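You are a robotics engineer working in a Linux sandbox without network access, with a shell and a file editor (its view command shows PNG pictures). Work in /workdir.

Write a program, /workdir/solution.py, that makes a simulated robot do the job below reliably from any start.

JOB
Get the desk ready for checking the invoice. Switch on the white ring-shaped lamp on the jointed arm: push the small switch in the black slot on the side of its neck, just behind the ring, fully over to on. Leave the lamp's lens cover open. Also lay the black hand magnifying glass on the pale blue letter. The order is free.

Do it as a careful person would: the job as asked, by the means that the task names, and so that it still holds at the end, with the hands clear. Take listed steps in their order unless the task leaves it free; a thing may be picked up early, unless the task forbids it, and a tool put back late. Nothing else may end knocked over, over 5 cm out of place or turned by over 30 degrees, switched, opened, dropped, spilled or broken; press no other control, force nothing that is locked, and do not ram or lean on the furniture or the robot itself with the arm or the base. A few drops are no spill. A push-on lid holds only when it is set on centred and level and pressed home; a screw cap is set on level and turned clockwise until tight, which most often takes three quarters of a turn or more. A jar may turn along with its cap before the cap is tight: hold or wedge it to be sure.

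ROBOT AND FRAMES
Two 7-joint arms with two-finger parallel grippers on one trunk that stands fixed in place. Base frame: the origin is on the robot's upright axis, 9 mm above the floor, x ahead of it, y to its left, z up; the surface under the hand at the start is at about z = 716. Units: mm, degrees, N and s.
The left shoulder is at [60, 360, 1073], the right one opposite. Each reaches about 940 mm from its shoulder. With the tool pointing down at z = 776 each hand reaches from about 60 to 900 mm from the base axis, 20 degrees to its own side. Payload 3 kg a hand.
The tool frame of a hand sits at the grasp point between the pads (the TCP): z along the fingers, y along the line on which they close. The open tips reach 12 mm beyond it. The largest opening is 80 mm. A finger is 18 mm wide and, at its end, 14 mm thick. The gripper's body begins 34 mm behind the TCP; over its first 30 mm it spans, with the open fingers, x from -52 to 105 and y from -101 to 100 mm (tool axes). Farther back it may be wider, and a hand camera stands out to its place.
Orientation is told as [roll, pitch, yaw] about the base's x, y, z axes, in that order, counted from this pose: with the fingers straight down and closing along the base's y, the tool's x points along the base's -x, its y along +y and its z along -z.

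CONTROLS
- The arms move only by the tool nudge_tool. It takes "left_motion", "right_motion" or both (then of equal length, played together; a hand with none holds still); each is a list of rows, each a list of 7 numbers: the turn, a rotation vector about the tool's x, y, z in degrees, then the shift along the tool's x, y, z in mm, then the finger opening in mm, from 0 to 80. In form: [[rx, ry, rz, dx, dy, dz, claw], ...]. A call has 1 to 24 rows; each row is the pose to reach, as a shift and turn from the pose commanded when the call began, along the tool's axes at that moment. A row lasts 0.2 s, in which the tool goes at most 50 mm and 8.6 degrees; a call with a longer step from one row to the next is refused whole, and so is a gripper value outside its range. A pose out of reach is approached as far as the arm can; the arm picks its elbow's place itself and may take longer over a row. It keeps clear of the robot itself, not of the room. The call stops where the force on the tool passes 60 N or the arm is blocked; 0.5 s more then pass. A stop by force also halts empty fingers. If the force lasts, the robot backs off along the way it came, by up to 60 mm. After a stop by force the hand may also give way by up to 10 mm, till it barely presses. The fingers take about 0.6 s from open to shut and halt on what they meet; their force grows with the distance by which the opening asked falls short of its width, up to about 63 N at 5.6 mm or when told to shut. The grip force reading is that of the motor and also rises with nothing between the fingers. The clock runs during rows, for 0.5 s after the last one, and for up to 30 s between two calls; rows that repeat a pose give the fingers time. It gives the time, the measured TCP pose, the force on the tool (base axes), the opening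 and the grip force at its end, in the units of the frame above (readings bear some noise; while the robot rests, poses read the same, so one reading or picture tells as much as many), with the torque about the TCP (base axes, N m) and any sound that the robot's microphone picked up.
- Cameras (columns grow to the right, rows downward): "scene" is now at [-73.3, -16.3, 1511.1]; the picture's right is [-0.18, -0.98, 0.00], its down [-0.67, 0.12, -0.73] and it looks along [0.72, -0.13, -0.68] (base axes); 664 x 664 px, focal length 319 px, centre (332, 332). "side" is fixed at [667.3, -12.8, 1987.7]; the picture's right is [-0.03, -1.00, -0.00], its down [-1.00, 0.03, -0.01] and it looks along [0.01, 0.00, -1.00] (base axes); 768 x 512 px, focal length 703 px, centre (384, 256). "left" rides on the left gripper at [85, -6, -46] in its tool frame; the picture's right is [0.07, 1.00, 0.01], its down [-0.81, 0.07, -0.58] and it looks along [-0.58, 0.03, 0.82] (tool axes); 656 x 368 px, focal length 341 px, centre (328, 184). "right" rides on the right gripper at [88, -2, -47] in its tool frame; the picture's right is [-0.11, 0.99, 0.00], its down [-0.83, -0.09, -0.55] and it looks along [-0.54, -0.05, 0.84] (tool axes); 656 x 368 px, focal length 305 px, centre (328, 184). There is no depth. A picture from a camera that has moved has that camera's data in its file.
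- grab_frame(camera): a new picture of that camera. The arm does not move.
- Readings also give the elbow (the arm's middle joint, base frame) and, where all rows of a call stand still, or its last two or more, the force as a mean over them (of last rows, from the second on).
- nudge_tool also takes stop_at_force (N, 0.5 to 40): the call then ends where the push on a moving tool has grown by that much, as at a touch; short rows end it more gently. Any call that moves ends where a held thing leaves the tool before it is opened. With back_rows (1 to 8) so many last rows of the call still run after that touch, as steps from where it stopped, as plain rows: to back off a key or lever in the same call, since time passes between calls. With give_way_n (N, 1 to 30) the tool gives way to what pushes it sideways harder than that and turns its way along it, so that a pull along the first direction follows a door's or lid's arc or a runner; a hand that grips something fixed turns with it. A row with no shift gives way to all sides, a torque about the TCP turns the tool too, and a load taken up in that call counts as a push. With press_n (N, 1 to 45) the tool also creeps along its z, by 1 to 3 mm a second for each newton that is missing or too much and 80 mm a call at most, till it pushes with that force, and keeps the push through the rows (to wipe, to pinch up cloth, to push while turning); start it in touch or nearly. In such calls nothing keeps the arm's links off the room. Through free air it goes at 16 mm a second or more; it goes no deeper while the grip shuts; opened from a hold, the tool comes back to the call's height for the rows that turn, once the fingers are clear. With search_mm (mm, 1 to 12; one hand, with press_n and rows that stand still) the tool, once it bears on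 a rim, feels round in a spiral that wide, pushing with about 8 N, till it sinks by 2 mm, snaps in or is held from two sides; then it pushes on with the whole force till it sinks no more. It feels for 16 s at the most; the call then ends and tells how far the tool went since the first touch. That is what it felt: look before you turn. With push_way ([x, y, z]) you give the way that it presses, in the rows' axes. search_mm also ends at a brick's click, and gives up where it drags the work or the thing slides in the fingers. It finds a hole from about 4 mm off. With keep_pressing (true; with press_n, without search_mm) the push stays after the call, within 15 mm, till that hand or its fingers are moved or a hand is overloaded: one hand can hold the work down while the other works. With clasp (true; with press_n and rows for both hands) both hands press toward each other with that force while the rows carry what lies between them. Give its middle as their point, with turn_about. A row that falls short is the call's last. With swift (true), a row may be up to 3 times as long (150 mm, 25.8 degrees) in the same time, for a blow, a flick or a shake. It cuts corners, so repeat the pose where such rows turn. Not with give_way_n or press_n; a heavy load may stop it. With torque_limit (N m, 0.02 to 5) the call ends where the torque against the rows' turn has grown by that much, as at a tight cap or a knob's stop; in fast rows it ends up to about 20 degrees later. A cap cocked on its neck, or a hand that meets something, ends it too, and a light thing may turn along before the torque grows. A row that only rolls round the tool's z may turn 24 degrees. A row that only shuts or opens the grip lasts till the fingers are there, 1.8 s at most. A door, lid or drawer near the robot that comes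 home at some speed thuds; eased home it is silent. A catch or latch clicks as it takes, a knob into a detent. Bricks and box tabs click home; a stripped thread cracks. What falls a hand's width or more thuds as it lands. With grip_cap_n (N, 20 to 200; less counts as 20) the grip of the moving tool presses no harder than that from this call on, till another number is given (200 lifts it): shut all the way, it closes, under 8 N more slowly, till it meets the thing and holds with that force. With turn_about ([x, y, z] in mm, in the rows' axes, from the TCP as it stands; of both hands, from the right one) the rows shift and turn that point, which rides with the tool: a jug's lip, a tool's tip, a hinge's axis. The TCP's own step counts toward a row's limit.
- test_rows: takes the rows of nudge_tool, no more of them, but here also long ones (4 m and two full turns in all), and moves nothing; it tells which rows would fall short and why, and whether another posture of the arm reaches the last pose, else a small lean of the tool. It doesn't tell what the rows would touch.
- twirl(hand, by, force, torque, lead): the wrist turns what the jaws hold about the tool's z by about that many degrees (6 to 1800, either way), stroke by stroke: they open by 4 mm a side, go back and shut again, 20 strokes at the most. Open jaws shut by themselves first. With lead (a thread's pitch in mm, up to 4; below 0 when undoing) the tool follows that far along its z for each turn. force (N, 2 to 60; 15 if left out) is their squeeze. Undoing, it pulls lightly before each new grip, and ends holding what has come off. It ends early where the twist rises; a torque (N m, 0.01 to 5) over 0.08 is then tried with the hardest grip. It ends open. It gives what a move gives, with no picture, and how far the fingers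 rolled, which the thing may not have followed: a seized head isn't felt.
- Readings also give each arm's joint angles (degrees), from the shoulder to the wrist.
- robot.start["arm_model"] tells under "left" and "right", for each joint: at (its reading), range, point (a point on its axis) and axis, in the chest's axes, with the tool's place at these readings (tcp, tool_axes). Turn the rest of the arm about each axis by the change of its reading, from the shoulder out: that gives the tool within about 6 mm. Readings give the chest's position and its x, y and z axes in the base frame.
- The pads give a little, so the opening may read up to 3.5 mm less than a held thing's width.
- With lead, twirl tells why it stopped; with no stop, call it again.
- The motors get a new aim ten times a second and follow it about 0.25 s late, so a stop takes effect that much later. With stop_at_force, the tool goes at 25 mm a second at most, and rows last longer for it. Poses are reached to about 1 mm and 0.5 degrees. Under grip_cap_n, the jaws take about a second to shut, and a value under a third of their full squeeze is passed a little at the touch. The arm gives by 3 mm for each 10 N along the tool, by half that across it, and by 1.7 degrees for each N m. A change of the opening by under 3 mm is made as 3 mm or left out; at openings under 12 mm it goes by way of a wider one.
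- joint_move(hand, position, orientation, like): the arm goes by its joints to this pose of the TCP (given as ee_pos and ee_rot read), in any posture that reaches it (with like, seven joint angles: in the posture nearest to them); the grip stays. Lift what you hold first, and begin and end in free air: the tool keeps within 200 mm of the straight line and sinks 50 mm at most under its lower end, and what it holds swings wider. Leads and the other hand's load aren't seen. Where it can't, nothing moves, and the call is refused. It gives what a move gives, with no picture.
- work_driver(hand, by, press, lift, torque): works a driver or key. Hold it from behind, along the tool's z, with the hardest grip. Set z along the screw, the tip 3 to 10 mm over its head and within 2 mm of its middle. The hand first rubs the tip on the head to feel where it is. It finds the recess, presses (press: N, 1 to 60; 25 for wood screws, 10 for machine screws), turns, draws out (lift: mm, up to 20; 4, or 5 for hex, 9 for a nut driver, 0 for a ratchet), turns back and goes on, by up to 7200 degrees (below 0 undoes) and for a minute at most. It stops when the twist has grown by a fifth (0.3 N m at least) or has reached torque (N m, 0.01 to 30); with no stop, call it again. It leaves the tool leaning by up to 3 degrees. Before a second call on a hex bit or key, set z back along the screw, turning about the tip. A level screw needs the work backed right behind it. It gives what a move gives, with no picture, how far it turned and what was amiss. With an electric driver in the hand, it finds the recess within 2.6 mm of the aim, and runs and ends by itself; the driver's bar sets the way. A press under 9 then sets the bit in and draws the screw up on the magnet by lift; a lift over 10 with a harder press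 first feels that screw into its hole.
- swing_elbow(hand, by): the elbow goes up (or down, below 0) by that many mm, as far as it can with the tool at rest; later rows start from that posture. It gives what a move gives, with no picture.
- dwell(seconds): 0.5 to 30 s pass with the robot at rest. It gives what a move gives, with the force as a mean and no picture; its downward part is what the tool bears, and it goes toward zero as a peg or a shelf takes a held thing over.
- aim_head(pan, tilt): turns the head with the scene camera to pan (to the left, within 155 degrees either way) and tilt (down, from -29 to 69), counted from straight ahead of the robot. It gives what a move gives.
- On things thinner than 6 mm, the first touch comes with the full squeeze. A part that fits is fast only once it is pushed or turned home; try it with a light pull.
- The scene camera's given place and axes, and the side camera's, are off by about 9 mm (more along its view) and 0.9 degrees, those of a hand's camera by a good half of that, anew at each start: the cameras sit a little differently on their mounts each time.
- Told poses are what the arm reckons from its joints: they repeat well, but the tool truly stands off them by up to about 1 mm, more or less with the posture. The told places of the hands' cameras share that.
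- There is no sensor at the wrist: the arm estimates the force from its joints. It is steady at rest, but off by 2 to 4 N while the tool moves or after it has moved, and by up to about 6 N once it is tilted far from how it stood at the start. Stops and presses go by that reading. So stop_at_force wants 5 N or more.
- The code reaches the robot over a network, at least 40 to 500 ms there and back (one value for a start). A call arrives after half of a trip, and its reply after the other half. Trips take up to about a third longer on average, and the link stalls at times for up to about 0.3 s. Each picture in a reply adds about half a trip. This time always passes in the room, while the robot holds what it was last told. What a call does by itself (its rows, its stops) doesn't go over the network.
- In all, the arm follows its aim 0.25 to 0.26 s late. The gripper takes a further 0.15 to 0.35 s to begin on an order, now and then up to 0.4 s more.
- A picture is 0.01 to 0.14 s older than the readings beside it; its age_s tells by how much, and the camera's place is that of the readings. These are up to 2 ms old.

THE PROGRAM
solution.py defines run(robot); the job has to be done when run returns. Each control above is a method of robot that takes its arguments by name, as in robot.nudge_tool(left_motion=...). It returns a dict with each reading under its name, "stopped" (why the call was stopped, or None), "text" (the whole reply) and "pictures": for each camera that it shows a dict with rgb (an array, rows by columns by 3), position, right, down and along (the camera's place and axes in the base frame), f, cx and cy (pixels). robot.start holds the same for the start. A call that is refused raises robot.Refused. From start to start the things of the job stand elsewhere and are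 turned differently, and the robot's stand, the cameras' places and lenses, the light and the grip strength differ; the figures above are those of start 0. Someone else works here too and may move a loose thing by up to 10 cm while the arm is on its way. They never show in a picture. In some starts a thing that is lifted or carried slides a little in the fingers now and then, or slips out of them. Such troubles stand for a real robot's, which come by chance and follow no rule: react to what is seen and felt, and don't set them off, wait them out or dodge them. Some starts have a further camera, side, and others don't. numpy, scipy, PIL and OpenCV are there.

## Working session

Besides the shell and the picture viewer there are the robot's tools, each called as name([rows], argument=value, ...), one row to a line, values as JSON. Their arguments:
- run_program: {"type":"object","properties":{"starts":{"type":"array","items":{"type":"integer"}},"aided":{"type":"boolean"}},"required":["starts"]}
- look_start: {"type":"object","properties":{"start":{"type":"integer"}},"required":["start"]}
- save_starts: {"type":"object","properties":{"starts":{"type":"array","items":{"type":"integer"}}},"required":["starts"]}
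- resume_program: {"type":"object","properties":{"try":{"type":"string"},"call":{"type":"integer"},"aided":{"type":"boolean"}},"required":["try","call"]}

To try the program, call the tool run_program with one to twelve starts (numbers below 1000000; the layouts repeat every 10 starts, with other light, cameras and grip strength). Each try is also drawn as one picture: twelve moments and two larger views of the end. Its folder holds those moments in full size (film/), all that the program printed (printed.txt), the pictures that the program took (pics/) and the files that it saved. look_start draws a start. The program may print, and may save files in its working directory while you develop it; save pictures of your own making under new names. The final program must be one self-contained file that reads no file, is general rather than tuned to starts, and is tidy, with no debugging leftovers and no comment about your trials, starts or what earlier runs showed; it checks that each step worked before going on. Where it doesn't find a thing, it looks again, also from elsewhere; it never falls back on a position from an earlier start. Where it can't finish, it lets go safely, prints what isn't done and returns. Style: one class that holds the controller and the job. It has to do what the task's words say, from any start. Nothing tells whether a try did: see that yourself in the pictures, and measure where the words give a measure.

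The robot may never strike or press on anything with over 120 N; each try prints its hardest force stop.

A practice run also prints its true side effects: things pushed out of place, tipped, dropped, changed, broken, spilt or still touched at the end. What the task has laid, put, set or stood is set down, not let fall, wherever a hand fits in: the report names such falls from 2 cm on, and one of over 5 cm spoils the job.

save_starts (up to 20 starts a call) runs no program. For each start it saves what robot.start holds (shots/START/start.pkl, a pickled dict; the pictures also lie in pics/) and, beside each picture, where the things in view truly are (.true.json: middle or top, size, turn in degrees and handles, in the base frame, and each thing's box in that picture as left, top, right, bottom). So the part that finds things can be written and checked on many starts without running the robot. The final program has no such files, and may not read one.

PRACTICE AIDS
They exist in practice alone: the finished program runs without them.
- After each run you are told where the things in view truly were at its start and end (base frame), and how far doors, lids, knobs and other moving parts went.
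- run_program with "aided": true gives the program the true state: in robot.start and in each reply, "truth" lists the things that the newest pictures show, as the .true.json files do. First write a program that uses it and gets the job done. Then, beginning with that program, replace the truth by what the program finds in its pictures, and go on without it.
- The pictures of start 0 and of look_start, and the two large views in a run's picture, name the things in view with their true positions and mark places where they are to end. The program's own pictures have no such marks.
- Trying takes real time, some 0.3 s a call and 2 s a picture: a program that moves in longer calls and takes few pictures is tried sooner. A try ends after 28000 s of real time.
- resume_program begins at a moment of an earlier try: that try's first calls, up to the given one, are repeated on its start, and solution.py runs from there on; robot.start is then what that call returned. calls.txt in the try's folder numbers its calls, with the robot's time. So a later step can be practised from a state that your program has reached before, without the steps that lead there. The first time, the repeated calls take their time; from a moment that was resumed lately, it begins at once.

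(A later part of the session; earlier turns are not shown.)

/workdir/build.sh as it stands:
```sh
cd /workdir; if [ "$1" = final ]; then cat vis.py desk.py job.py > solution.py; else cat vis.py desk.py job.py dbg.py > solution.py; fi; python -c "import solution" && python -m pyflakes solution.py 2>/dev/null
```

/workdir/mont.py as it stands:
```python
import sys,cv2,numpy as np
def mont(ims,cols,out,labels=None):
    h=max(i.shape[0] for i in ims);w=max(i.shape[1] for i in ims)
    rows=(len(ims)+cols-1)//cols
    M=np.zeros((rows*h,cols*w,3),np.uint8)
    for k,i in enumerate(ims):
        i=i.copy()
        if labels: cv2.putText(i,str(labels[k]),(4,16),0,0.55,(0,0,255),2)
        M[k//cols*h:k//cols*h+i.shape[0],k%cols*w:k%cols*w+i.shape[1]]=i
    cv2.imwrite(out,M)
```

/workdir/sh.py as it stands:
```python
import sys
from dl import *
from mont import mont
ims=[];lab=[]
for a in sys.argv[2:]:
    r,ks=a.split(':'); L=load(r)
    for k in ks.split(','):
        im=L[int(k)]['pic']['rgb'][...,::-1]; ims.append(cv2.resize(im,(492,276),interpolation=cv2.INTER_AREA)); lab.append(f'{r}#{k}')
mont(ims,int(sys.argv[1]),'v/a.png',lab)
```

run_program(starts=[78,72,51,50,23,84,55,76,77,79], aided=true)

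```text
start 78: the program ran to its end; ended at 131 s after 106 calls; force stops 0; side effects: none; picture: runs/026_start78/film.png
truly, at the start (base frame, mm): magnifier lamp switch middle [901.0, 67.0, 1082.0], slid to 0.0 (shut 0.0, open 14.0); magnifying glass middle [579.0, -380.0, 731.0], turned -148.0 degrees; blue letter middle [806.0, -308.0, 725.0], turned -94.0 degrees; magnifier lamp lens cover middle [827.0, -21.0, 1073.0], turned to 104.4 degrees (shut 0.0, open 110.0); magnifier lamp head middle [874.0, 10.0, 971.0], turned to 10.0 degrees (shut -80.0, open 40.0); magnifier lamp upper arm middle [1044.0, 122.0, 1168.0], turned to -15.0 degrees (shut -15.0, open 85.0); letter scale pan middle [840.0, 55.0, 845.0], slid to 35.5 (shut -2.0, open 52.0)
truly, at the end (base frame, mm): magnifier lamp switch middle [896.0, 61.0, 1066.0], slid to 14.0 (shut 0.0, open 14.0); magnifying glass middle [800.0, -313.0, 735.0], turned -144.0 degrees; blue letter middle [809.0, -307.0, 725.0], turned -92.0 degrees
truly, parts that move: magnifier lamp switch slides from 0 (shut) to 14 (open) mm: 0 at the start, 0 to 14 on the way, 14 at the end; magnifier lamp lens cover turns from 0 (shut) to 110 (open) degrees: 104.4 at the start, 104.2 to 104.4 on the way, 104.2 at the end; magnifier lamp head turns from -80 (shut) to 40 (open) degrees: 10 at the start, 10 to 10 on the way, 10 at the end; magnifier lamp upper arm turns from -15 (shut) to 85 (open) degrees: -15 at the start, -15 to -14.9 on the way, -14.9 at the end; letter scale pan slides from -2 (shut) to 52 (open) mm: 35.5 at the start, 35.5 to 39.4 on the way, 39.4 at the end; radio power switch slides from 0 (shut) to 14 (open) mm: 0 at the start, 0 to 0 on the way, 0 at the end; radio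 volume dial turns from 0 (shut) to 240 (open) degrees: 0 at the start, 0 to 0 on the way, 0 at the end; radio tuning dial turns from 0 (shut) to 280 (open) degrees: 35 at the start, 35 to 35 on the way, 35 at the end
The lamp is switched on.
The magnifying glass lies on the blue letter.

start 72: the program ran to its end; ended at 126 s after 127 calls; force stops 0; side effects: none; picture: runs/026_start72/film.png
truly, at the start (base frame, mm): magnifier lamp switch middle [801.0, 269.0, 1079.0], slid to 0.0 (shut 0.0, open 14.0); magnifying glass middle [533.0, -310.0, 729.0], turned 1.0 degrees; blue letter middle [765.0, -128.0, 722.0], turned -92.0 degrees
truly, at the end (base frame, mm): magnifier lamp switch middle [796.0, 263.0, 1062.0], slid to 14.0 (shut 0.0, open 14.0); magnifying glass middle [761.0, -136.0, 733.0], turned 114.0 degrees; blue letter middle [767.0, -127.0, 722.0], turned -90.0 degrees
truly, parts that move: magnifier lamp switch slides from 0 (shut) to 14 (open) mm: 0 at the start, 0 to 14 on the way, 14 at the end; magnifier lamp lens cover turns from 0 (shut) to 110 (open) degrees: 103.6 at the start, 103.4 to 103.6 on the way, 103.4 at the end; magnifier lamp upper arm turns from -15 (shut) to 85 (open) degrees: -15 at the start, -15 to -14.9 on the way, -14.9 at the end; magnifier lamp head turns from -80 (shut) to 40 (open) degrees: 10 at the start, 10 to 10 on the way, 10 at the end; letter scale pan slides from -2 (shut) to 52 (open) mm: 35.9 at the start, 35.9 to 41.7 on the way, 41.7 at the end; radio power switch slides from 0 (shut) to 14 (open) mm: 0 at the start, 0 to 0 on the way, 0 at the end; radio volume dial turns from 0 (shut) to 240 (open) degrees: 0 at the start, 0 to 0 on the way, 0 at the end; radio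 tuning dial turns from 0 (shut) to 280 (open) degrees: 35 at the start, 35 to 35 on the way, 35 at the end
The lamp is switched on.
The magnifying glass lies on the blue letter.

start 51: the program ran to its end; ended at 125 s after 100 calls; force stops 0; side effects: none; picture: runs/026_start51/film.png
truly, at the start (base frame, mm): magnifier lamp switch middle [876.0, 112.0, 1087.0], slid to 0.0 (shut 0.0, open 14.0); magnifying glass middle [667.0, -386.0, 737.0], turned 98.0 degrees; blue letter middle [808.0, -316.0, 730.0], turned -7.0 degrees
truly, at the end (base frame, mm): magnifier lamp switch middle [872.0, 105.0, 1070.0], slid to 14.0 (shut 0.0, open 14.0); magnifying glass middle [801.0, -311.0, 741.0], turned 155.0 degrees; blue letter middle [810.0, -315.0, 730.0], turned -6.0 degrees
truly, parts that move: magnifier lamp switch slides from 0 (shut) to 14 (open) mm: 0 at the start, 0 to 14 on the way, 14 at the end; magnifier lamp lens cover turns from 0 (shut) to 110 (open) degrees: 104.9 at the start, 104.7 to 104.9 on the way, 104.7 at the end; magnifier lamp head turns from -80 (shut) to 40 (open) degrees: 10 at the start, 10 to 10 on the way, 10 at the end; magnifier lamp upper arm turns from -15 (shut) to 85 (open) degrees: -15 at the start, -15 to -14.9 on the way, -14.9 at the end; letter scale pan slides from -2 (shut) to 52 (open) mm: 35.9 at the start, 35.9 to 41.5 on the way, 41.5 at the end; radio power switch slides from 0 (shut) to 14 (open) mm: 0 at the start, 0 to 0 on the way, 0 at the end; radio volume dial turns from 0 (shut) to 240 (open) degrees: 0 at the start, 0 to 0 on the way, 0 at the end; radio tuning dial turns from 0 (shut) to 280 (open) degrees: 35 at the start, 35 to 35 on the way, 35 at the end
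The lamp is switched on.
The magnifying glass lies on the blue letter.

start 50: the program ran to its end; ended at 254 s after 206 calls; force stops 0; side effects: none; picture: runs/026_start50/film.png
truly, at the start (base frame, mm): magnifier lamp switch middle [832.0, 175.0, 1076.0], slid to 0.0 (shut 0.0, open 14.0); magnifying glass middle [503.0, -452.0, 725.0], turned 75.0 degrees; blue letter middle [764.0, -176.0, 719.0], turned -2.0 degrees; magnifier lamp lens cover middle [762.0, 85.0, 1067.0], turned to 104.6 degrees (shut 0.0, open 110.0); magnifier lamp head middle [807.0, 117.0, 965.0], turned to 10.0 degrees (shut -80.0, open 40.0)
truly, at the end (base frame, mm): magnifier lamp switch middle [824.0, 168.0, 1048.0], slid to 14.0 (shut 0.0, open 14.0); magnifying glass middle [762.0, -173.0, 729.0], turned -161.0 degrees; blue letter middle [767.0, -173.0, 719.0], turned 0.0 degrees
truly, parts that move: magnifier lamp switch slides from 0 (shut) to 14 (open) mm: 0 at the start, 0 to 14 on the way, 14 at the end; magnifier lamp lens cover turns from 0 (shut) to 110 (open) degrees: 104.6 at the start, 104.3 to 104.6 on the way, 104.3 at the end; magnifier lamp head turns from -80 (shut) to 40 (open) degrees: 10 at the start, 9.5 to 10 on the way, 9.5 at the end; magnifier lamp upper arm turns from -15 (shut) to 85 (open) degrees: -15 at the start, -15 to -14.9 on the way, -15 at the end; letter scale pan slides from -2 (shut) to 52 (open) mm: 35.7 at the start, 35.7 to 52 on the way, 52 at the end; radio power switch slides from 0 (shut) to 14 (open) mm: 0 at the start, 0 to 0 on the way, 0 at the end; radio volume dial turns from 0 (shut) to 240 (open) degrees: 0 at the start, 0 to 0 on the way, 0 at the end; radio tuning dial turns from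 0 (shut) to 280 (open) degrees: 35 at the start, 35 to 35 on the way, 35 at the end
The lamp is switched on.
The magnifying glass lies on the blue letter.

start 23: the program ran to its end; ended at 127 s after 105 calls; force stops 0; side effects: none; picture: runs/026_start23/film.png
truly, at the start (base frame, mm): magnifier lamp switch middle [815.0, 272.0, 1089.0], slid to 0.0 (shut 0.0, open 14.0); magnifying glass middle [565.0, 26.0, 738.0], turned -82.0 degrees; blue letter middle [780.0, -110.0, 732.0], turned -89.0 degrees; magnifier lamp lens cover middle [751.0, 171.0, 1074.0], turned to 98.2 degrees (shut 0.0, open 110.0); magnifier lamp upper arm middle [948.0, 347.0, 1175.0], turned to -15.0 degrees (shut -15.0, open 85.0); magnifier lamp head middle [797.0, 212.0, 978.0], turned to 10.0 degrees (shut -80.0, open 40.0)
truly, at the end (base frame, mm): magnifier lamp switch middle [811.0, 265.0, 1070.0], slid to 14.0 (shut 0.0, open 14.0); magnifying glass middle [787.0, -115.0, 742.0], turned -71.0 degrees; blue letter middle [783.0, -108.0, 732.0], turned -88.0 degrees
truly, parts that move: magnifier lamp switch slides from 0 (shut) to 14 (open) mm: 0 at the start, 0 to 14 on the way, 14 at the end; magnifier lamp lens cover turns from 0 (shut) to 110 (open) degrees: 98.2 at the start, 98 to 98.2 on the way, 98 at the end; magnifier lamp upper arm turns from -15 (shut) to 85 (open) degrees: -15 at the start, -15 to -14.8 on the way, -14.8 at the end; magnifier lamp head turns from -80 (shut) to 40 (open) degrees: 10 at the start, 10 to 10 on the way, 10 at the end; letter scale pan slides from -2 (shut) to 52 (open) mm: 35.4 at the start, 35.4 to 42.5 on the way, 42.5 at the end; radio power switch slides from 0 (shut) to 14 (open) mm: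 0 at the start, 0 to 0 on the way, 0 at the end; radio volume dial turns from 0 (shut) to 240 (open) degrees: 0 at the start, 0 to 0 on the way, 0 at the end; radio tuning dial turns from 0 (shut) to 280 (open) degrees: 35 at the start, 35 to 35 on the way, 35 at the end
The lamp is switched on.
The magnifying glass lies on the blue letter.

start 84: the program ran to its end; ended at 152 s after 123 calls; force stops 0; side effects: none; picture: runs/026_start84/film.png
truly, at the start (base frame, mm): magnifier lamp switch middle [738.0, -490.0, 1089.0], slid to 0.0 (shut 0.0, open 14.0); magnifying glass middle [167.0, -816.0, 738.0], turned -139.0 degrees; blue letter middle [394.0, -767.0, 732.0], turned -36.0 degrees; magnifier lamp lens cover middle [627.0, -511.0, 1083.0], turned to 107.0 degrees (shut 0.0, open 110.0); magnifier lamp head middle [681.0, -517.0, 978.0], turned to 10.0 degrees (shut -80.0, open 40.0)
truly, at the end (base frame, mm): magnifier lamp switch middle [728.0, -489.0, 1062.0], slid to 14.0 (shut 0.0, open 14.0); magnifying glass middle [399.0, -753.0, 743.0], turned -168.0 degrees; blue letter middle [396.0, -766.0, 732.0], turned -35.0 degrees; magnifier lamp lens cover middle [623.0, -511.0, 1066.0], turned to 106.7 degrees (shut 0.0, open 110.0); small cabinet door middle [540.0, 817.0, 1079.0], turned to 10.3 degrees (shut 0.0, open 95.0); magnifier lamp head middle [680.0, -517.0, 963.0], turned to 9.9 degrees (shut -80.0, open 40.0)
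truly, parts that move: magnifier lamp switch slides from 0 (shut) to 14 (open) mm: 0 at the start, 0 to 14 on the way, 14 at the end; magnifier lamp lens cover turns from 0 (shut) to 110 (open) degrees: 107 at the start, 106.7 to 107 on the way, 106.7 at the end; magnifier lamp head turns from -80 (shut) to 40 (open) degrees: 10 at the start, 9.9 to 10 on the way, 9.9 at the end; small cabinet door turns from 0 (shut) to 95 (open) degrees: 10.3 at the start, 10.3 to 10.3 on the way, 10.3 at the end; magnifier lamp upper arm turns from -15 (shut) to 85 (open) degrees: -15 at the start, -15 to -14.9 on the way, -14.9 at the end; letter scale pan slides from -2 (shut) to 52 (open) mm: 35.9 at the start, 35.9 to 52 on the way, 52 at the end; radio power switch slides from 0 (shut) to 14 (open) mm: 0 at the start, 0 to 0 on the way, 0 at the end; radio volume dial turns from 0 (shut) to 240 (open) degrees: 0 at the start, 0 to 0 on the way, 0 at the end
The lamp is switched on.
The magnifying glass lies on the blue letter.

start 55: the program ran to its end; ended at 187 s after 165 calls; force stops 0; side effects: none; picture: runs/026_start55/film.png
truly, at the start (base frame, mm): magnifier lamp switch middle [696.0, 299.0, 1087.0], slid to 0.0 (shut 0.0, open 14.0); magnifying glass middle [404.0, -172.0, 737.0], turned 153.0 degrees; blue letter middle [653.0, -80.0, 730.0], turned 89.0 degrees; magnifier lamp lens cover middle [630.0, 204.0, 1078.0], turned to 104.3 degrees (shut 0.0, open 110.0); magnifier lamp head middle [674.0, 239.0, 976.0], turned to 10.0 degrees (shut -80.0, open 40.0); magnifier lamp upper arm middle [833.0, 366.0, 1174.0], turned to -15.0 degrees (shut -15.0, open 85.0); letter scale pan middle [633.0, 288.0, 851.0], slid to 35.9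 (shut -2.0, open 52.0)
truly, at the end (base frame, mm): magnifier lamp switch middle [689.0, 291.0, 1060.0], slid to 14.0 (shut 0.0, open 14.0); magnifying glass middle [639.0, -75.0, 741.0], turned -126.0 degrees; blue letter middle [655.0, -78.0, 730.0], turned 90.0 degrees
truly, parts that move: magnifier lamp switch slides from 0 (shut) to 14 (open) mm: 0 at the start, 0 to 14 on the way, 14 at the end; magnifier lamp lens cover turns from 0 (shut) to 110 (open) degrees: 104.3 at the start, 104 to 104.3 on the way, 104 at the end; magnifier lamp head turns from -80 (shut) to 40 (open) degrees: 10 at the start, 9.9 to 10 on the way, 9.9 at the end; magnifier lamp upper arm turns from -15 (shut) to 85 (open) degrees: -15 at the start, -15 to -14.9 on the way, -14.9 at the end; letter scale pan slides from -2 (shut) to 52 (open) mm: 35.9 at the start, 35.9 to 52 on the way, 52 at the end; radio power switch slides from 0 (shut) to 14 (open) mm: 0 at the start, 0 to 0 on the way, 0 at the end; radio volume dial turns from 0 (shut) to 240 (open) degrees: 0 at the start, 0 to 0 on the way, 0 at the end; radio tuning dial turns from 0 (shut) to 280 (open) degrees: 35 at the start, 35 to 35 on the way, 35 at the end
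The lamp is switched on.
The magnifying glass lies on the blue letter.

start 76: the program ran to its end; ended at 149 s after 121 calls; force stops 0; side effects: none; picture: runs/026_start76/film.png
truly, at the start (base frame, mm): magnifier lamp switch middle [809.0, 219.0, 1080.0], slid to 0.0 (shut 0.0, open 14.0); magnifying glass middle [504.0, -233.0, 730.0], turned 31.0 degrees; blue letter middle [741.0, -148.0, 723.0], turned -89.0 degrees
truly, at the end (base frame, mm): magnifier lamp switch middle [804.0, 213.0, 1062.0], slid to 14.0 (shut 0.0, open 14.0); magnifying glass middle [746.0, -146.0, 735.0], turned -60.0 degrees; blue letter middle [746.0, -148.0, 723.0], turned -88.0 degrees
truly, parts that move: magnifier lamp switch slides from 0 (shut) to 14 (open) mm: 0 at the start, 0 to 14 on the way, 14 at the end; magnifier lamp lens cover turns from 0 (shut) to 110 (open) degrees: 102.1 at the start, 101.8 to 102.1 on the way, 101.8 at the end; magnifier lamp upper arm turns from -15 (shut) to 85 (open) degrees: -15 at the start, -15 to -14.9 on the way, -14.9 at the end; magnifier lamp head turns from -80 (shut) to 40 (open) degrees: 10 at the start, 10 to 10 on the way, 10 at the end; letter scale pan slides from -2 (shut) to 52 (open) mm: 35.5 at the start, 35.5 to 42.4 on the way, 42.4 at the end; radio power switch slides from 0 (shut) to 14 (open) mm: 0 at the start, 0 to 0 on the way, 0 at the end; radio volume dial turns from 0 (shut) to 240 (open) degrees: 0 at the start, 0 to 0 on the way, 0 at the end; radio tuning dial turns from 0 (shut) to 280 (open) degrees: 35 at the start, 35 to 35 on the way, 35 at the end
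The lamp is switched on.
The magnifying glass lies on the blue letter.

start 77: the program ran to its end; ended at 172 s after 124 calls; force stops 0; side effects: none; picture: runs/026_start77/film.png
truly, at the start (base frame, mm): magnifier lamp switch middle [667.0, 388.0, 1076.0], slid to 0.0 (shut 0.0, open 14.0); magnifying glass middle [446.0, -244.0, 726.0], turned 95.0 degrees; blue letter middle [648.0, 23.0, 719.0], turned -76.0 degrees; magnifier lamp lens cover middle [606.0, 289.0, 1066.0], turned to 102.4 degrees (shut 0.0, open 110.0); magnifier lamp upper arm middle [800.0, 464.0, 1163.0], turned to -15.0 degrees (shut -15.0, open 85.0); magnifier lamp head middle [649.0, 328.0, 966.0], turned to 10.0 degrees (shut -80.0, open 40.0)
truly, at the end (base frame, mm): magnifier lamp switch middle [661.0, 379.0, 1049.0], slid to 14.0 (shut 0.0, open 14.0); magnifying glass middle [643.0, 22.0, 730.0], turned -51.0 degrees; blue letter middle [655.0, 24.0, 719.0], turned -73.0 degrees; magnifier lamp lens cover middle [605.0, 284.0, 1049.0], turned to 102.0 degrees (shut 0.0, open 110.0); magnifier lamp upper arm middle [796.0, 459.0, 1153.0], turned to -14.9 degrees (shut -15.0, open 85.0)
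truly, parts that move: magnifier lamp switch slides from 0 (shut) to 14 (open) mm: 0 at the start, 0 to 14 on the way, 14 at the end; magnifier lamp lens cover turns from 0 (shut) to 110 (open) degrees: 102.4 at the start, 102 to 102.4 on the way, 102 at the end; magnifier lamp upper arm turns from -15 (shut) to 85 (open) degrees: -15 at the start, -15 to -14.9 on the way, -14.9 at the end; magnifier lamp head turns from -80 (shut) to 40 (open) degrees: 10 at the start, 9.7 to 10 on the way, 9.7 at the end; letter scale pan slides from -2 (shut) to 52 (open) mm: 35.4 at the start, 35.4 to 52 on the way, 52 at the end; radio power switch slides from 0 (shut) to 14 (open) mm: 0 at the start, 0 to 0 on the way, 0 at the end; radio volume dial turns from 0 (shut) to 240 (open) degrees: 0 at the start, 0 to 0 on the way, 0 at the end; radio tuning dial turns from 0 (shut) to 280 (open) degrees: 35 at the start, 35 to 35 on the way, 35 at the end
The lamp is switched on.
The magnifying glass lies on the blue letter.

start 79: the program ran to its end; ended at 212 s after 182 calls; force stops 0; side effects: none; picture: runs/026_start79/film.png
truly, at the start (base frame, mm): magnifier lamp switch middle [813.0, 315.0, 1076.0], slid to 0.0 (shut 0.0, open 14.0); magnifying glass middle [535.0, -235.0, 726.0], turned 31.0 degrees; blue letter middle [761.0, -125.0, 720.0], turned -3.0 degrees; magnifier lamp lens cover middle [746.0, 217.0, 1062.0], turned to 98.6 degrees (shut 0.0, open 110.0); magnifier lamp head middle [793.0, 256.0, 966.0], turned to 10.0 degrees (shut -80.0, open 40.0)
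truly, at the end (base frame, mm): magnifier lamp switch middle [806.0, 308.0, 1049.0], slid to 14.0 (shut 0.0, open 14.0); magnifying glass middle [771.0, -124.0, 730.0], turned -13.0 degrees; blue letter middle [766.0, -124.0, 720.0], turned -1.0 degrees
truly, parts that move: magnifier lamp switch slides from 0 (shut) to 14 (open) mm: 0 at the start, 0 to 14 on the way, 14 at the end; magnifier lamp lens cover turns from 0 (shut) to 110 (open) degrees: 98.6 at the start, 98.2 to 98.6 on the way, 98.2 at the end; magnifier lamp head turns from -80 (shut) to 40 (open) degrees: 10 at the start, 9.8 to 10 on the way, 9.8 at the end; magnifier lamp upper arm turns from -15 (shut) to 85 (open) degrees: -15 at the start, -15 to -14.9 on the way, -14.9 at the end; letter scale pan slides from -2 (shut) to 52 (open) mm: 35.5 at the start, 35.5 to 52 on the way, 52 at the end; radio power switch slides from 0 (shut) to 14 (open) mm: 0 at the start, 0 to 0 on the way, 0 at the end; radio volume dial turns from 0 (shut) to 240 (open) degrees: 0 at the start, 0 to 0 on the way, 0 at the end; radio tuning dial turns from 0 (shut) to 280 (open) degrees: 35 at the start, 35 to 35 on the way, 35 at the end
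The lamp is switched on.
The magnifying glass lies on the blue letter.
```

```bash
cd /workdir; for s in 78 72 51 50 23 84 55 76 77 79; do echo -n "$s "; python ts.py 026_start$s | sed 's/.*|fL|//; s/ S[0-9./]*//g; s/STOP\[[^]]*left the tool[^]]*\]/SLIP/g; s/ |mG| |pT|//g; s/ glass:T//g; s/ pick_:T//g'; grep -B1 "pick_up -> True" runs/026_start$s/trace.txt | grep -o " w[0-9.]*" | tr '\n' ' '; echo; done; sh build.sh final; cp solution.py sol_final_4.py; awk 'length>118' solution.py
```

```text
78  g0.99 g1.00 lowe735 k1 k1 k1 k1 k1 k1 k1 k1 lowe742.30 g1.00 g0.99 |rL|
 w17.7 
72  g0.97 g0.99 glass:F pick_:F g0.98 g0.99 lowe732.40 k1 k1 k1 k1 k1 k1 k1 k1 k1 k.94 k.97 k.94 lowe739.10 g0.99 g1.00 |rL|
 w16.7 
51  g0.93 g0.95 lowe739.60 k1 k1 k1 k.95 k.87 k.82 lowe746.40 g0.90 g0.93 |rL|
 w18.6 
50  g0.99 g0.98 lowe728.40TOP[ in row 2 (right hand): the held thing left the tool; the commanded po] g g |rL| g0.99 g0.98 |mG| g0.98 g0.98 |mG| T! |pT| lowe729.30 k1 k1 k1 k1 k1 k.99 k.84 k.53 lowe731.40 g g |rL| g0.93 g0.89 |mG| g0.92 g0.90 lowe728.80 k1 k1 k1 k1 k1 k1 k1 k1 k1 lowe736.20 g0.88 g0.95 |rL|
 w17.7  w17.7  w18.6 
23  g0.91 g0.98 lowe742.30 k1 k1 k1 k1 k1 k1 k1 k.98 lowe749.30 g0.98 g0.91 |rL|
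 w17.9 
84  g1.00 g1.00 glass:F pick_:F g0.99 g1.00 lowe741.90 k1 k1 k1 k1 k1 k1 k1 k1 k1 k1 lowe748.70 g0.93 g |rL|
 w18.0 
55  g0.97 g0.92 lowe739.70 k1 k.97 k.83 k.63 lowe741.70 g g |rL| g0.85 g0.89 |mG| g0.83 g0.88 glass:F pick_:F g0.82 g0.93 lowe740 k1 k1 k.98 k.99 k1 k1 lowe746.90 g g0.98 |rL|
 w16.3  w16.3 
76  g0.99 g0.99 lowe733 k1 k1 k1 k1 k1 k1 k1 k1 k1 k1 lowe744.30 g0.98 g1.00 |rL|
 w17.3 
77  g0.94 g0.97 lowe729.10 k.99 k.99 k.99 k.99 k.99 k.99 k.99 k.99 k.99 k.99 k.99 k.99 k1 k.99 lowe735.60 g0.94 g0.95 |rL|
 w17.8 
79  g0.96 g0.98 lowe729.30TOP[ in row 2 (right hand): the held thing left the tool; the commanded po] g g |rL| g0.97 g0.99 |mG| g0.96 g0.98 lowe729.30TOP[ in row 2 (right hand): the held thing left the tool; the commanded po]TOP[ in row 1 (right hand): the held thing left the tool; the commanded po] g g |rL| g0.96 g0.97 |mG| g0.97 g0.98 lowe729.40 k1 k1 k.93 k.90 k.89 k.89 k.89 k.89 lowe735.90 g0.94 g0.89 |rL|
 w18.2  w18.2  w18.2 
```

```bash
cd /workdir && grep -B9 "lower_to_touch -> 744" runs/026_start76/trace.txt | cut -c1-135; grep plan_transfer runs/026_start76/trace.txt; n=$(grep -c grab runs/026_start76/trace.txt); python sh.py 3 026_start76:$((n-3)),$((n-2)),$((n-1))
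```

```text
  nudge_tool 125.8 right [719.7, -150.8, 769.4] [0.1, 0.0, -50.9] F[1.4, -1.5, -1.1] w17.2 q[30, 50, -14, 90, 17, 41, 59]  
  grab right #31
outline_kept -> 1.00
  nudge_tool 127.2 right [743.5, -142.3, 769.0] [-0.1, 0.2, -60.2] F[1.5, 0.5, -1.8] w17.2 q[30, 55, -16, 82, 18, 46, 68]  
  grab right #32
outline_kept -> 1.00
  nudge_tool 130.9 right [744.7, -142.7, 745.5] [-0.2, -0.2, -60.6] F[0.7, -1.5, 0.7] w17.2 q[30, 58, -16, 80, 18, 44, 69]  stopped in 
  nudge_tool 131.8 right [744.1, -142.3, 748.8] [0.0, 0.3, -60.5] F[1.7, -1.1, -1.7] w17.2 q[30, 58, -15, 80, 19, 44, 68]  
  nudge_tool 133.6 right [745.1, -142.1, 744.3] [0.0, -0.3, -60.6] F[2.4, -1.2, -1.6] w17.2 q[30, 58, -16, 80, 18, 44, 69]  stopped in 
lower_to_touch -> 744.30
plan_transfer -> {stations=(([499.3, -233.7, 717.0],31.48),([621.7, -187.8, 719.5],-14.26),([744.1, -142.0, 722.0],-60.00)) lift=36.00}
```

View /workdir/v/a.png

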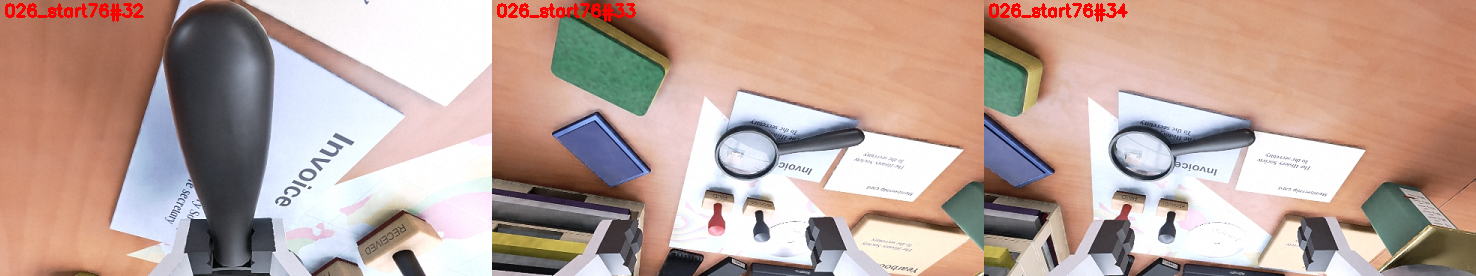

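```bash
cd /workdir && cmp solution.py sol_final_4.py && grep -c "pickle\|truth\|open(" solution.py
```

```text
0
```

run_program(starts=[90,91,92,93,94,95,96,97,98,99,68,61])

```text
start 90: the program ran to its end; ended at 237 s after 179 calls; force stops 0; side effects: none; picture: runs/027_start90/film.png
truly, at the start (base frame, mm): magnifier lamp switch middle [832.0, 175.0, 1076.0], slid to 0.0 (shut 0.0, open 14.0); magnifying glass middle [503.0, -453.0, 725.0], turned 75.0 degrees; blue letter middle [764.0, -176.0, 719.0], turned -2.0 degrees; magnifier lamp lens cover middle [761.0, 86.0, 1067.0], turned to 104.6 degrees (shut 0.0, open 110.0); magnifier lamp upper arm middle [973.0, 235.0, 1163.0], turned to -15.0 degrees (shut -15.0, open 85.0); magnifier lamp head middle [807.0, 118.0, 965.0], turned to 10.0 degrees (shut -80.0, open 40.0)
truly, at the end (base frame, mm): magnifier lamp switch middle [827.0, 171.0, 1059.0], slid to 14.0 (shut 0.0, open 14.0); magnifying glass middle [735.0, -181.0, 729.0], turned 137.0 degrees; blue letter middle [769.0, -176.0, 719.0], turned -1.0 degrees
truly, parts that move: magnifier lamp switch slides from 0 (shut) to 14 (open) mm: 0 at the start, 0 to 14 on the way, 14 at the end; magnifier lamp lens cover turns from 0 (shut) to 110 (open) degrees: 104.6 at the start, 104.4 to 104.6 on the way, 104.4 at the end; magnifier lamp upper arm turns from -15 (shut) to 85 (open) degrees: -15 at the start, -15 to -14.9 on the way, -14.9 at the end; magnifier lamp head turns from -80 (shut) to 40 (open) degrees: 10 at the start, 10 to 10 on the way, 10 at the end; letter scale pan slides from -2 (shut) to 52 (open) mm: 35.7 at the start, 35.7 to 40.1 on the way, 40.1 at the end; radio power switch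 slides from 0 (shut) to 14 (open) mm: 0 at the start, 0 to 0 on the way, 0 at the end; radio volume dial turns from 0 (shut) to 240 (open) degrees: 0 at the start, 0 to 0 on the way, 0 at the end; radio tuning dial turns from 0 (shut) to 280 (open) degrees: 35 at the start, 35 to 35 on the way, 35 at the end
The lamp is switched on.
The magnifying glass lies on the blue letter.

start 91: the program ran to its end; ended at 138 s after 117 calls; force stops 0; side effects: none; picture: runs/027_start91/film.png
truly, at the start (base frame, mm): magnifier lamp switch middle [875.0, 113.0, 1087.0], slid to 0.0 (shut 0.0, open 14.0); magnifying glass middle [667.0, -386.0, 737.0], turned 98.0 degrees; blue letter middle [808.0, -316.0, 730.0], turned -7.0 degrees
truly, at the end (base frame, mm): magnifier lamp switch middle [870.0, 108.0, 1070.0], slid to 14.0 (shut 0.0, open 14.0); magnifying glass middle [805.0, -311.0, 741.0], turned 137.0 degrees; blue letter middle [809.0, -315.0, 730.0], turned -6.0 degrees
truly, parts that move: magnifier lamp switch slides from 0 (shut) to 14 (open) mm: 0 at the start, 0 to 14 on the way, 14 at the end; magnifier lamp lens cover turns from 0 (shut) to 110 (open) degrees: 104.9 at the start, 104.7 to 104.9 on the way, 104.7 at the end; magnifier lamp head turns from -80 (shut) to 40 (open) degrees: 10 at the start, 10 to 10 on the way, 10 at the end; magnifier lamp upper arm turns from -15 (shut) to 85 (open) degrees: -15 at the start, -15 to -14.9 on the way, -14.9 at the end; letter scale pan slides from -2 (shut) to 52 (open) mm: 35.9 at the start, 35.9 to 40.6 on the way, 40.6 at the end; radio power switch slides from 0 (shut) to 14 (open) mm: 0 at the start, 0 to 0 on the way, 0 at the end; radio volume dial turns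 from 0 (shut) to 240 (open) degrees: 0 at the start, 0 to 0 on the way, 0 at the end; radio tuning dial turns from 0 (shut) to 280 (open) degrees: 35 at the start, 35 to 35 on the way, 35 at the end
The lamp is switched on.
The magnifying glass lies on the blue letter.

start 92: the program ran to its end; ended at 149 s after 123 calls; force stops 0; side effects: none; picture: runs/027_start92/film.png
truly, at the start (base frame, mm): magnifier lamp switch middle [801.0, 269.0, 1079.0], slid to 0.0 (shut 0.0, open 14.0); magnifying glass middle [533.0, -309.0, 729.0], turned 1.0 degrees; blue letter middle [765.0, -128.0, 722.0], turned -92.0 degrees; magnifier lamp lens cover middle [741.0, 171.0, 1070.0], turned to 103.6 degrees (shut 0.0, open 110.0); magnifier lamp head middle [783.0, 208.0, 969.0], turned to 10.0 degrees (shut -80.0, open 40.0)
truly, at the end (base frame, mm): magnifier lamp switch middle [797.0, 263.0, 1062.0], slid to 14.0 (shut 0.0, open 14.0); magnifying glass middle [766.0, -127.0, 733.0], turned 54.0 degrees; blue letter middle [768.0, -127.0, 722.0], turned -90.0 degrees
truly, parts that move: magnifier lamp switch slides from 0 (shut) to 14 (open) mm: 0 at the start, 0 to 14 on the way, 14 at the end; magnifier lamp lens cover turns from 0 (shut) to 110 (open) degrees: 103.6 at the start, 103.4 to 103.6 on the way, 103.4 at the end; magnifier lamp head turns from -80 (shut) to 40 (open) degrees: 10 at the start, 10 to 10 on the way, 10 at the end; magnifier lamp upper arm turns from -15 (shut) to 85 (open) degrees: -15 at the start, -15 to -14.9 on the way, -14.9 at the end; letter scale pan slides from -2 (shut) to 52 (open) mm: 35.9 at the start, 35.9 to 41.2 on the way, 41.2 at the end; radio power switch slides from 0 (shut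) to 14 (open) mm: 0 at the start, 0 to 0 on the way, 0 at the end; radio volume dial turns from 0 (shut) to 240 (open) degrees: 0 at the start, 0 to 0 on the way, 0 at the end; radio tuning dial turns from 0 (shut) to 280 (open) degrees: 35 at the start, 35 to 35 on the way, 35 at the end
The lamp is switched on.
The magnifying glass lies on the blue letter.

start 93: the program ran to its end; ended at 156 s after 110 calls; force stops 0; side effects: none; picture: runs/027_start93/film.png
truly, at the start (base frame, mm): magnifier lamp switch middle [815.0, 271.0, 1089.0], slid to 0.0 (shut 0.0, open 14.0); magnifying glass middle [565.0, 26.0, 738.0], turned -82.0 degrees; blue letter middle [780.0, -110.0, 732.0], turned -89.0 degrees; magnifier lamp lens cover middle [752.0, 171.0, 1074.0], turned to 98.2 degrees (shut 0.0, open 110.0)
truly, at the end (base frame, mm): magnifier lamp switch middle [808.0, 264.0, 1061.0], slid to 14.0 (shut 0.0, open 14.0); magnifying glass middle [782.0, -114.0, 742.0], turned -71.0 degrees; blue letter middle [785.0, -107.0, 732.0], turned -87.0 degrees
truly, parts that move: magnifier lamp switch slides from 0 (shut) to 14 (open) mm: 0 at the start, 0 to 14 on the way, 14 at the end; magnifier lamp lens cover turns from 0 (shut) to 110 (open) degrees: 98.2 at the start, 97.9 to 98.2 on the way, 97.9 at the end; magnifier lamp upper arm turns from -15 (shut) to 85 (open) degrees: -15 at the start, -15 to -14.9 on the way, -15 at the end; magnifier lamp head turns from -80 (shut) to 40 (open) degrees: 10 at the start, 9.7 to 10 on the way, 9.7 at the end; letter scale pan slides from -2 (shut) to 52 (open) mm: 35.5 at the start, 35.5 to 52 on the way, 52 at the end; radio power switch slides from 0 (shut) to 14 (open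) mm: 0 at the start, 0 to 0 on the way, 0 at the end; radio volume dial turns from 0 (shut) to 240 (open) degrees: 0 at the start, 0 to 0 on the way, 0 at the end; radio tuning dial turns from 0 (shut) to 280 (open) degrees: 35 at the start, 35 to 35 on the way, 35 at the end
The lamp is switched on.
The magnifying glass lies on the blue letter.

start 94: the program ran to its end; ended at 172 s after 142 calls; force stops 0; side effects: none; picture: runs/027_start94/film.png
truly, at the start (base frame, mm): magnifier lamp switch middle [738.0, -491.0, 1089.0], slid to 0.0 (shut 0.0, open 14.0); magnifying glass middle [167.0, -816.0, 738.0], turned -139.0 degrees; blue letter middle [394.0, -767.0, 732.0], turned -36.0 degrees; magnifier lamp lens cover middle [627.0, -512.0, 1083.0], turned to 107.0 degrees (shut 0.0, open 110.0); magnifier lamp head middle [681.0, -518.0, 978.0], turned to 10.0 degrees (shut -80.0, open 40.0)
truly, at the end (base frame, mm): magnifier lamp switch middle [731.0, -491.0, 1071.0], slid to 14.0 (shut 0.0, open 14.0); magnifying glass middle [381.0, -761.0, 743.0], turned 120.0 degrees; blue letter middle [398.0, -769.0, 732.0], turned -36.0 degrees; magnifier lamp lens cover middle [626.0, -512.0, 1076.0], turned to 106.8 degrees (shut 0.0, open 110.0); small cabinet door middle [540.0, 817.0, 1079.0], turned to 10.3 degrees (shut 0.0, open 95.0); magnifier lamp head middle [681.0, -518.0, 973.0], turned to 10.0 degrees (shut -80.0, open 40.0)
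truly, parts that move: magnifier lamp switch slides from 0 (shut) to 14 (open) mm: 0 at the start, 0 to 14 on the way, 14 at the end; magnifier lamp lens cover turns from 0 (shut) to 110 (open) degrees: 107 at the start, 106.8 to 107 on the way, 106.8 at the end; magnifier lamp head turns from -80 (shut) to 40 (open) degrees: 10 at the start, 10 to 10 on the way, 10 at the end; small cabinet door turns from 0 (shut) to 95 (open) degrees: 10.3 at the start, 10.3 to 10.3 on the way, 10.3 at the end; magnifier lamp upper arm turns from -15 (shut) to 85 (open) degrees: -15 at the start, -15 to -14.7 on the way, -14.7 at the end; letter scale pan slides from -2 (shut) to 52 (open) mm: 35.9 at the start, 35.9 to 41.9 on the way, 41.9 at the end; radio power switch slides from 0 (shut) to 14 (open) mm: 0 at the start, 0 to 0 on the way, 0 at the end; radio volume dial turns from 0 (shut) to 240 (open) degrees: 0 at the start, 0 to 0 on the way, 0 at the end
The lamp is switched on.
The magnifying glass lies on the blue letter.

start 95: the program ran to its end; ended at 188 s after 152 calls; force stops 0; side effects: none; picture: runs/027_start95/film.png
truly, at the start (base frame, mm): magnifier lamp switch middle [696.0, 298.0, 1087.0], slid to 0.0 (shut 0.0, open 14.0); magnifying glass middle [404.0, -172.0, 737.0], turned 153.0 degrees; blue letter middle [653.0, -80.0, 730.0], turned 89.0 degrees; magnifier lamp lens cover middle [630.0, 204.0, 1078.0], turned to 104.3 degrees (shut 0.0, open 110.0); magnifier lamp head middle [674.0, 239.0, 976.0], turned to 10.0 degrees (shut -80.0, open 40.0); magnifier lamp upper arm middle [833.0, 366.0, 1174.0], turned to -15.0 degrees (shut -15.0, open 85.0); letter scale pan middle [633.0, 288.0, 851.0], slid to 35.9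 (shut -2.0, open 52.0)
truly, at the end (base frame, mm): magnifier lamp switch middle [689.0, 291.0, 1060.0], slid to 14.0 (shut 0.0, open 14.0); magnifying glass middle [645.0, -81.0, 741.0], turned -54.0 degrees; blue letter middle [657.0, -79.0, 730.0], turned 91.0 degrees
truly, parts that move: magnifier lamp switch slides from 0 (shut) to 14 (open) mm: 0 at the start, 0 to 14 on the way, 14 at the end; magnifier lamp lens cover turns from 0 (shut) to 110 (open) degrees: 104.3 at the start, 104 to 104.3 on the way, 104 at the end; magnifier lamp head turns from -80 (shut) to 40 (open) degrees: 10 at the start, 9.9 to 10 on the way, 9.9 at the end; magnifier lamp upper arm turns from -15 (shut) to 85 (open) degrees: -15 at the start, -15 to -14.9 on the way, -14.9 at the end; letter scale pan slides from -2 (shut) to 52 (open) mm: 35.9 at the start, 35.9 to 52 on the way, 52 at the end; radio power switch slides from 0 (shut) to 14 (open) mm: 0 at the start, 0 to 0 on the way, 0 at the end; radio volume dial turns from 0 (shut) to 240 (open) degrees: 0 at the start, 0 to 0 on the way, 0 at the end; radio tuning dial turns from 0 (shut) to 280 (open) degrees: 35 at the start, 35 to 35 on the way, 35 at the end
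The lamp is switched on.
The magnifying glass lies on the blue letter.

start 96: the program ran to its end; ended at 115 s after 104 calls; force stops 0; side effects: none; picture: runs/027_start96/film.png
truly, at the start (base frame, mm): magnifier lamp switch middle [813.0, 220.0, 1092.0], slid to 0.2 (shut 0.0, open 14.0); magnifying glass middle [504.0, -233.0, 730.0], turned 31.0 degrees; blue letter middle [741.0, -148.0, 725.0], turned -89.0 degrees; magnifier lamp lens cover middle [744.0, 123.0, 1081.0], turned to 99.4 degrees (shut 0.0, open 110.0); magnifier lamp head middle [789.0, 159.0, 983.0], turned to 10.0 degrees (shut -80.0, open 40.0); magnifier lamp upper arm middle [952.0, 289.0, 1176.0], turned to -15.0 degrees (shut -15.0, open 85.0)
truly, at the end (base frame, mm): magnifier lamp switch middle [808.0, 214.0, 1076.0], slid to 14.0 (shut 0.0, open 14.0); magnifying glass middle [740.0, -148.0, 735.0], turned 48.0 degrees; blue letter middle [741.0, -148.0, 725.0], turned -89.0 degrees
truly, parts that move: magnifier lamp switch slides from 0 (shut) to 14 (open) mm: 0.2 at the start, 0.1 to 14 on the way, 14 at the end; magnifier lamp lens cover turns from 0 (shut) to 110 (open) degrees: 99.4 at the start, 99.2 to 99.4 on the way, 99.2 at the end; magnifier lamp head turns from -80 (shut) to 40 (open) degrees: 10 at the start, 10 to 10 on the way, 10 at the end; magnifier lamp upper arm turns from -15 (shut) to 85 (open) degrees: -15 at the start, -15 to -14.9 on the way, -14.9 at the end; letter scale pan slides from -2 (shut) to 52 (open) mm: 44.2 at the start, 44.2 to 48.5 on the way, 48.5 at the end; radio power switch slides from 0 (shut) to 14 (open) mm: 0 at the start, 0 to 0 on the way, 0 at the end; radio volume dial turns from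 0 (shut) to 240 (open) degrees: 0 at the start, 0 to 0 on the way, 0 at the end; magnifier lamp lower arm turns from -5 (shut) to 60 (open) degrees: 53.7 at the start, 53.7 to 54.1 on the way, 54.1 at the end
The lamp is switched on.
The magnifying glass lies on the blue letter.

start 97: the program ran to its end; ended at 146 s after 119 calls; force stops 0; side effects: none; picture: runs/027_start97/film.png
truly, at the start (base frame, mm): magnifier lamp switch middle [667.0, 388.0, 1076.0], slid to 0.0 (shut 0.0, open 14.0); magnifying glass middle [446.0, -245.0, 726.0], turned 95.0 degrees; blue letter middle [649.0, 22.0, 719.0], turned -76.0 degrees; magnifier lamp lens cover middle [606.0, 290.0, 1066.0], turned to 102.4 degrees (shut 0.0, open 110.0); magnifier lamp upper arm middle [800.0, 465.0, 1163.0], turned to -15.0 degrees (shut -15.0, open 85.0); magnifier lamp head middle [649.0, 328.0, 966.0], turned to 10.0 degrees (shut -80.0, open 40.0)
truly, at the end (base frame, mm): magnifier lamp switch middle [662.0, 383.0, 1059.0], slid to 14.0 (shut 0.0, open 14.0); magnifying glass middle [628.0, 3.0, 730.0], turned -48.0 degrees; blue letter middle [651.0, 24.0, 719.0], turned -75.0 degrees; magnifier lamp lens cover middle [606.0, 288.0, 1059.0], turned to 102.2 degrees (shut 0.0, open 110.0); magnifier lamp upper arm middle [799.0, 463.0, 1160.0], turned to -14.8 degrees (shut -15.0, open 85.0)
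truly, parts that move: magnifier lamp switch slides from 0 (shut) to 14 (open) mm: 0 at the start, 0 to 14 on the way, 14 at the end; magnifier lamp lens cover turns from 0 (shut) to 110 (open) degrees: 102.4 at the start, 102.2 to 102.4 on the way, 102.2 at the end; magnifier lamp upper arm turns from -15 (shut) to 85 (open) degrees: -15 at the start, -15 to -14.8 on the way, -14.8 at the end; magnifier lamp head turns from -80 (shut) to 40 (open) degrees: 10 at the start, 10 to 10 on the way, 10 at the end; letter scale pan slides from -2 (shut) to 52 (open) mm: 35.4 at the start, 35.4 to 41.3 on the way, 41.3 at the end; radio power switch slides from 0 (shut) to 14 (open) mm: 0 at the start, 0 to 0 on the way, 0 at the end; radio volume dial turns from 0 (shut) to 240 (open) degrees: 0 at the start, 0 to 0 on the way, 0 at the end; radio tuning dial turns from 0 (shut) to 280 (open) degrees: 35 at the start, 35 to 35 on the way, 35 at the end
The lamp is switched on.
The magnifying glass lies on the blue letter.

start 98: the program ran to its end; ended at 155 s after 151 calls; force stops 0; side effects: none; picture: runs/027_start98/film.png
truly, at the start (base frame, mm): magnifier lamp switch middle [900.0, 68.0, 1082.0], slid to 0.0 (shut 0.0, open 14.0); magnifying glass middle [579.0, -380.0, 731.0], turned -148.0 degrees; blue letter middle [806.0, -308.0, 725.0], turned -94.0 degrees; magnifier lamp lens cover middle [826.0, -20.0, 1073.0], turned to 104.4 degrees (shut 0.0, open 110.0); magnifier lamp head middle [873.0, 11.0, 971.0], turned to 10.0 degrees (shut -80.0, open 40.0)
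truly, at the end (base frame, mm): magnifier lamp switch middle [892.0, 61.0, 1054.0], slid to 14.0 (shut 0.0, open 14.0); magnifying glass middle [791.0, -294.0, 735.0], turned 126.0 degrees; blue letter middle [809.0, -306.0, 725.0], turned -92.0 degrees
truly, parts that move: magnifier lamp switch slides from 0 (shut) to 14 (open) mm: 0 at the start, 0 to 14 on the way, 14 at the end; magnifier lamp lens cover turns from 0 (shut) to 110 (open) degrees: 104.4 at the start, 104.1 to 104.4 on the way, 104.1 at the end; magnifier lamp head turns from -80 (shut) to 40 (open) degrees: 10 at the start, 9.9 to 10 on the way, 9.9 at the end; magnifier lamp upper arm turns from -15 (shut) to 85 (open) degrees: -15 at the start, -15 to -14.9 on the way, -14.9 at the end; letter scale pan slides from -2 (shut) to 52 (open) mm: 35.4 at the start, 35.4 to 52 on the way, 52 at the end; radio power switch slides from 0 (shut) to 14 (open) mm: 0 at the start, 0 to 0 on the way, 0 at the end; radio volume dial turns from 0 (shut) to 240 (open) degrees: 0 at the start, 0 to 0 on the way, 0 at the end; radio tuning dial turns from 0 (shut) to 280 (open) degrees: 35 at the start, 35 to 35 on the way, 35 at the end
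The lamp is switched on.
The magnifying glass lies on the blue letter.

start 99: the program ran to its end; ended at 131 s after 107 calls; force stops 0; side effects: none; picture: runs/027_start99/film.png
truly, at the start (base frame, mm): magnifier lamp switch middle [813.0, 315.0, 1076.0], slid to 0.0 (shut 0.0, open 14.0); magnifying glass middle [535.0, -235.0, 726.0], turned 31.0 degrees; blue letter middle [761.0, -125.0, 720.0], turned -3.0 degrees; magnifier lamp lens cover middle [747.0, 216.0, 1062.0], turned to 98.6 degrees (shut 0.0, open 110.0)
truly, at the end (base frame, mm): magnifier lamp switch middle [809.0, 308.0, 1057.0], slid to 14.0 (shut 0.0, open 14.0); magnifying glass middle [766.0, -121.0, 730.0], turned -24.0 degrees; blue letter middle [763.0, -123.0, 720.0], turned -2.0 degrees
truly, parts that move: magnifier lamp switch slides from 0 (shut) to 14 (open) mm: 0 at the start, 0 to 14 on the way, 14 at the end; magnifier lamp lens cover turns from 0 (shut) to 110 (open) degrees: 98.6 at the start, 98.3 to 98.6 on the way, 98.3 at the end; magnifier lamp head turns from -80 (shut) to 40 (open) degrees: 10 at the start, 10 to 10 on the way, 10 at the end; magnifier lamp upper arm turns from -15 (shut) to 85 (open) degrees: -15 at the start, -15 to -14.9 on the way, -14.9 at the end; letter scale pan slides from -2 (shut) to 52 (open) mm: 35.5 at the start, 35.5 to 43.7 on the way, 43.7 at the end; radio power switch slides from 0 (shut) to 14 (open) mm: 0 at the start, 0 to 0 on the way, 0 at the end; radio volume dial turns from 0 (shut) to 240 (open) degrees: 0 at the start, 0 to 0 on the way, 0 at the end; radio tuning dial turns from 0 (shut) to 280 (open) degrees: 35 at the start, 35 to 35 on the way, 35 at the end
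The lamp is switched on.
The magnifying glass lies on the blue letter.

start 68: the program ran to its end; ended at 123 s after 116 calls; force stops 0; side effects: none; picture: runs/027_start68/film.png
truly, at the start (base frame, mm): magnifier lamp switch middle [900.0, 68.0, 1082.0], slid to 0.0 (shut 0.0, open 14.0); magnifying glass middle [579.0, -380.0, 731.0], turned -148.0 degrees; blue letter middle [806.0, -308.0, 725.0], turned -94.0 degrees
truly, at the end (base frame, mm): magnifier lamp switch middle [893.0, 61.0, 1054.0], slid to 14.0 (shut 0.0, open 14.0); magnifying glass middle [808.0, -306.0, 735.0], turned 132.0 degrees; blue letter middle [810.0, -307.0, 725.0], turned -92.0 degrees
truly, parts that move: magnifier lamp switch slides from 0 (shut) to 14 (open) mm: 0 at the start, 0 to 14 on the way, 14 at the end; magnifier lamp lens cover turns from 0 (shut) to 110 (open) degrees: 104.4 at the start, 104.1 to 104.4 on the way, 104.1 at the end; magnifier lamp upper arm turns from -15 (shut) to 85 (open) degrees: -15 at the start, -15 to -14.9 on the way, -14.9 at the end; magnifier lamp head turns from -80 (shut) to 40 (open) degrees: 10 at the start, 9.8 to 10 on the way, 9.8 at the end; letter scale pan slides from -2 (shut) to 52 (open) mm: 35.4 at the start, 35.4 to 52 on the way, 52 at the end; radio power switch slides from 0 (shut) to 14 (open) mm: 0 at the start, 0 to 0 on the way, 0 at the end; radio volume dial turns from 0 (shut) to 240 (open) degrees: 0 at the start, 0 to 0 on the way, 0 at the end; radio tuning dial turns from 0 (shut) to 280 (open) degrees: 35 at the start, 35 to 35 on the way, 35 at the end
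The lamp is switched on.
The magnifying glass lies on the blue letter.

start 61: the program ran to its end; ended at 328 s after 303 calls; force stops 0; side effects: none; picture: runs/027_start61/film.png
truly, at the start (base frame, mm): magnifier lamp switch middle [875.0, 113.0, 1087.0], slid to 0.0 (shut 0.0, open 14.0); magnifying glass middle [667.0, -386.0, 737.0], turned 98.0 degrees; blue letter middle [808.0, -316.0, 730.0], turned -7.0 degrees; magnifier lamp lens cover middle [808.0, 21.0, 1079.0], turned to 104.9 degrees (shut 0.0, open 110.0)
truly, at the end (base frame, mm): magnifier lamp switch middle [869.0, 107.0, 1066.0], slid to 14.0 (shut 0.0, open 14.0); magnifying glass middle [787.0, -306.0, 741.0], turned 136.0 degrees; blue letter middle [819.0, -315.0, 730.0], turned -4.0 degrees
truly, parts that move: magnifier lamp switch slides from 0 (shut) to 14 (open) mm: 0 at the start, 0 to 14 on the way, 14 at the end; magnifier lamp lens cover turns from 0 (shut) to 110 (open) degrees: 104.9 at the start, 103.9 to 104.9 on the way, 103.9 at the end; magnifier lamp upper arm turns from -15 (shut) to 85 (open) degrees: -15 at the start, -15 to -14.9 on the way, -14.9 at the end; magnifier lamp head turns from -80 (shut) to 40 (open) degrees: 10 at the start, 10 to 10 on the way, 10 at the end; letter scale pan slides from -2 (shut) to 52 (open) mm: 35.9 at the start, 35.9 to 45.2 on the way, 45.2 at the end; radio power switch slides from 0 (shut) to 14 (open) mm: 0 at the start, 0 to 0 on the way, 0 at the end; radio volume dial turns from 0 (shut) to 240 (open) degrees: 0 at the start, 0 to 0 on the way, 0 at the end; radio tuning dial turns from 0 (shut) to 280 (open) degrees: 35 at the start, 35 to 35 on the way, 35 at the end
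The lamp is switched on.
The magnifying glass lies on the blue letter.
```

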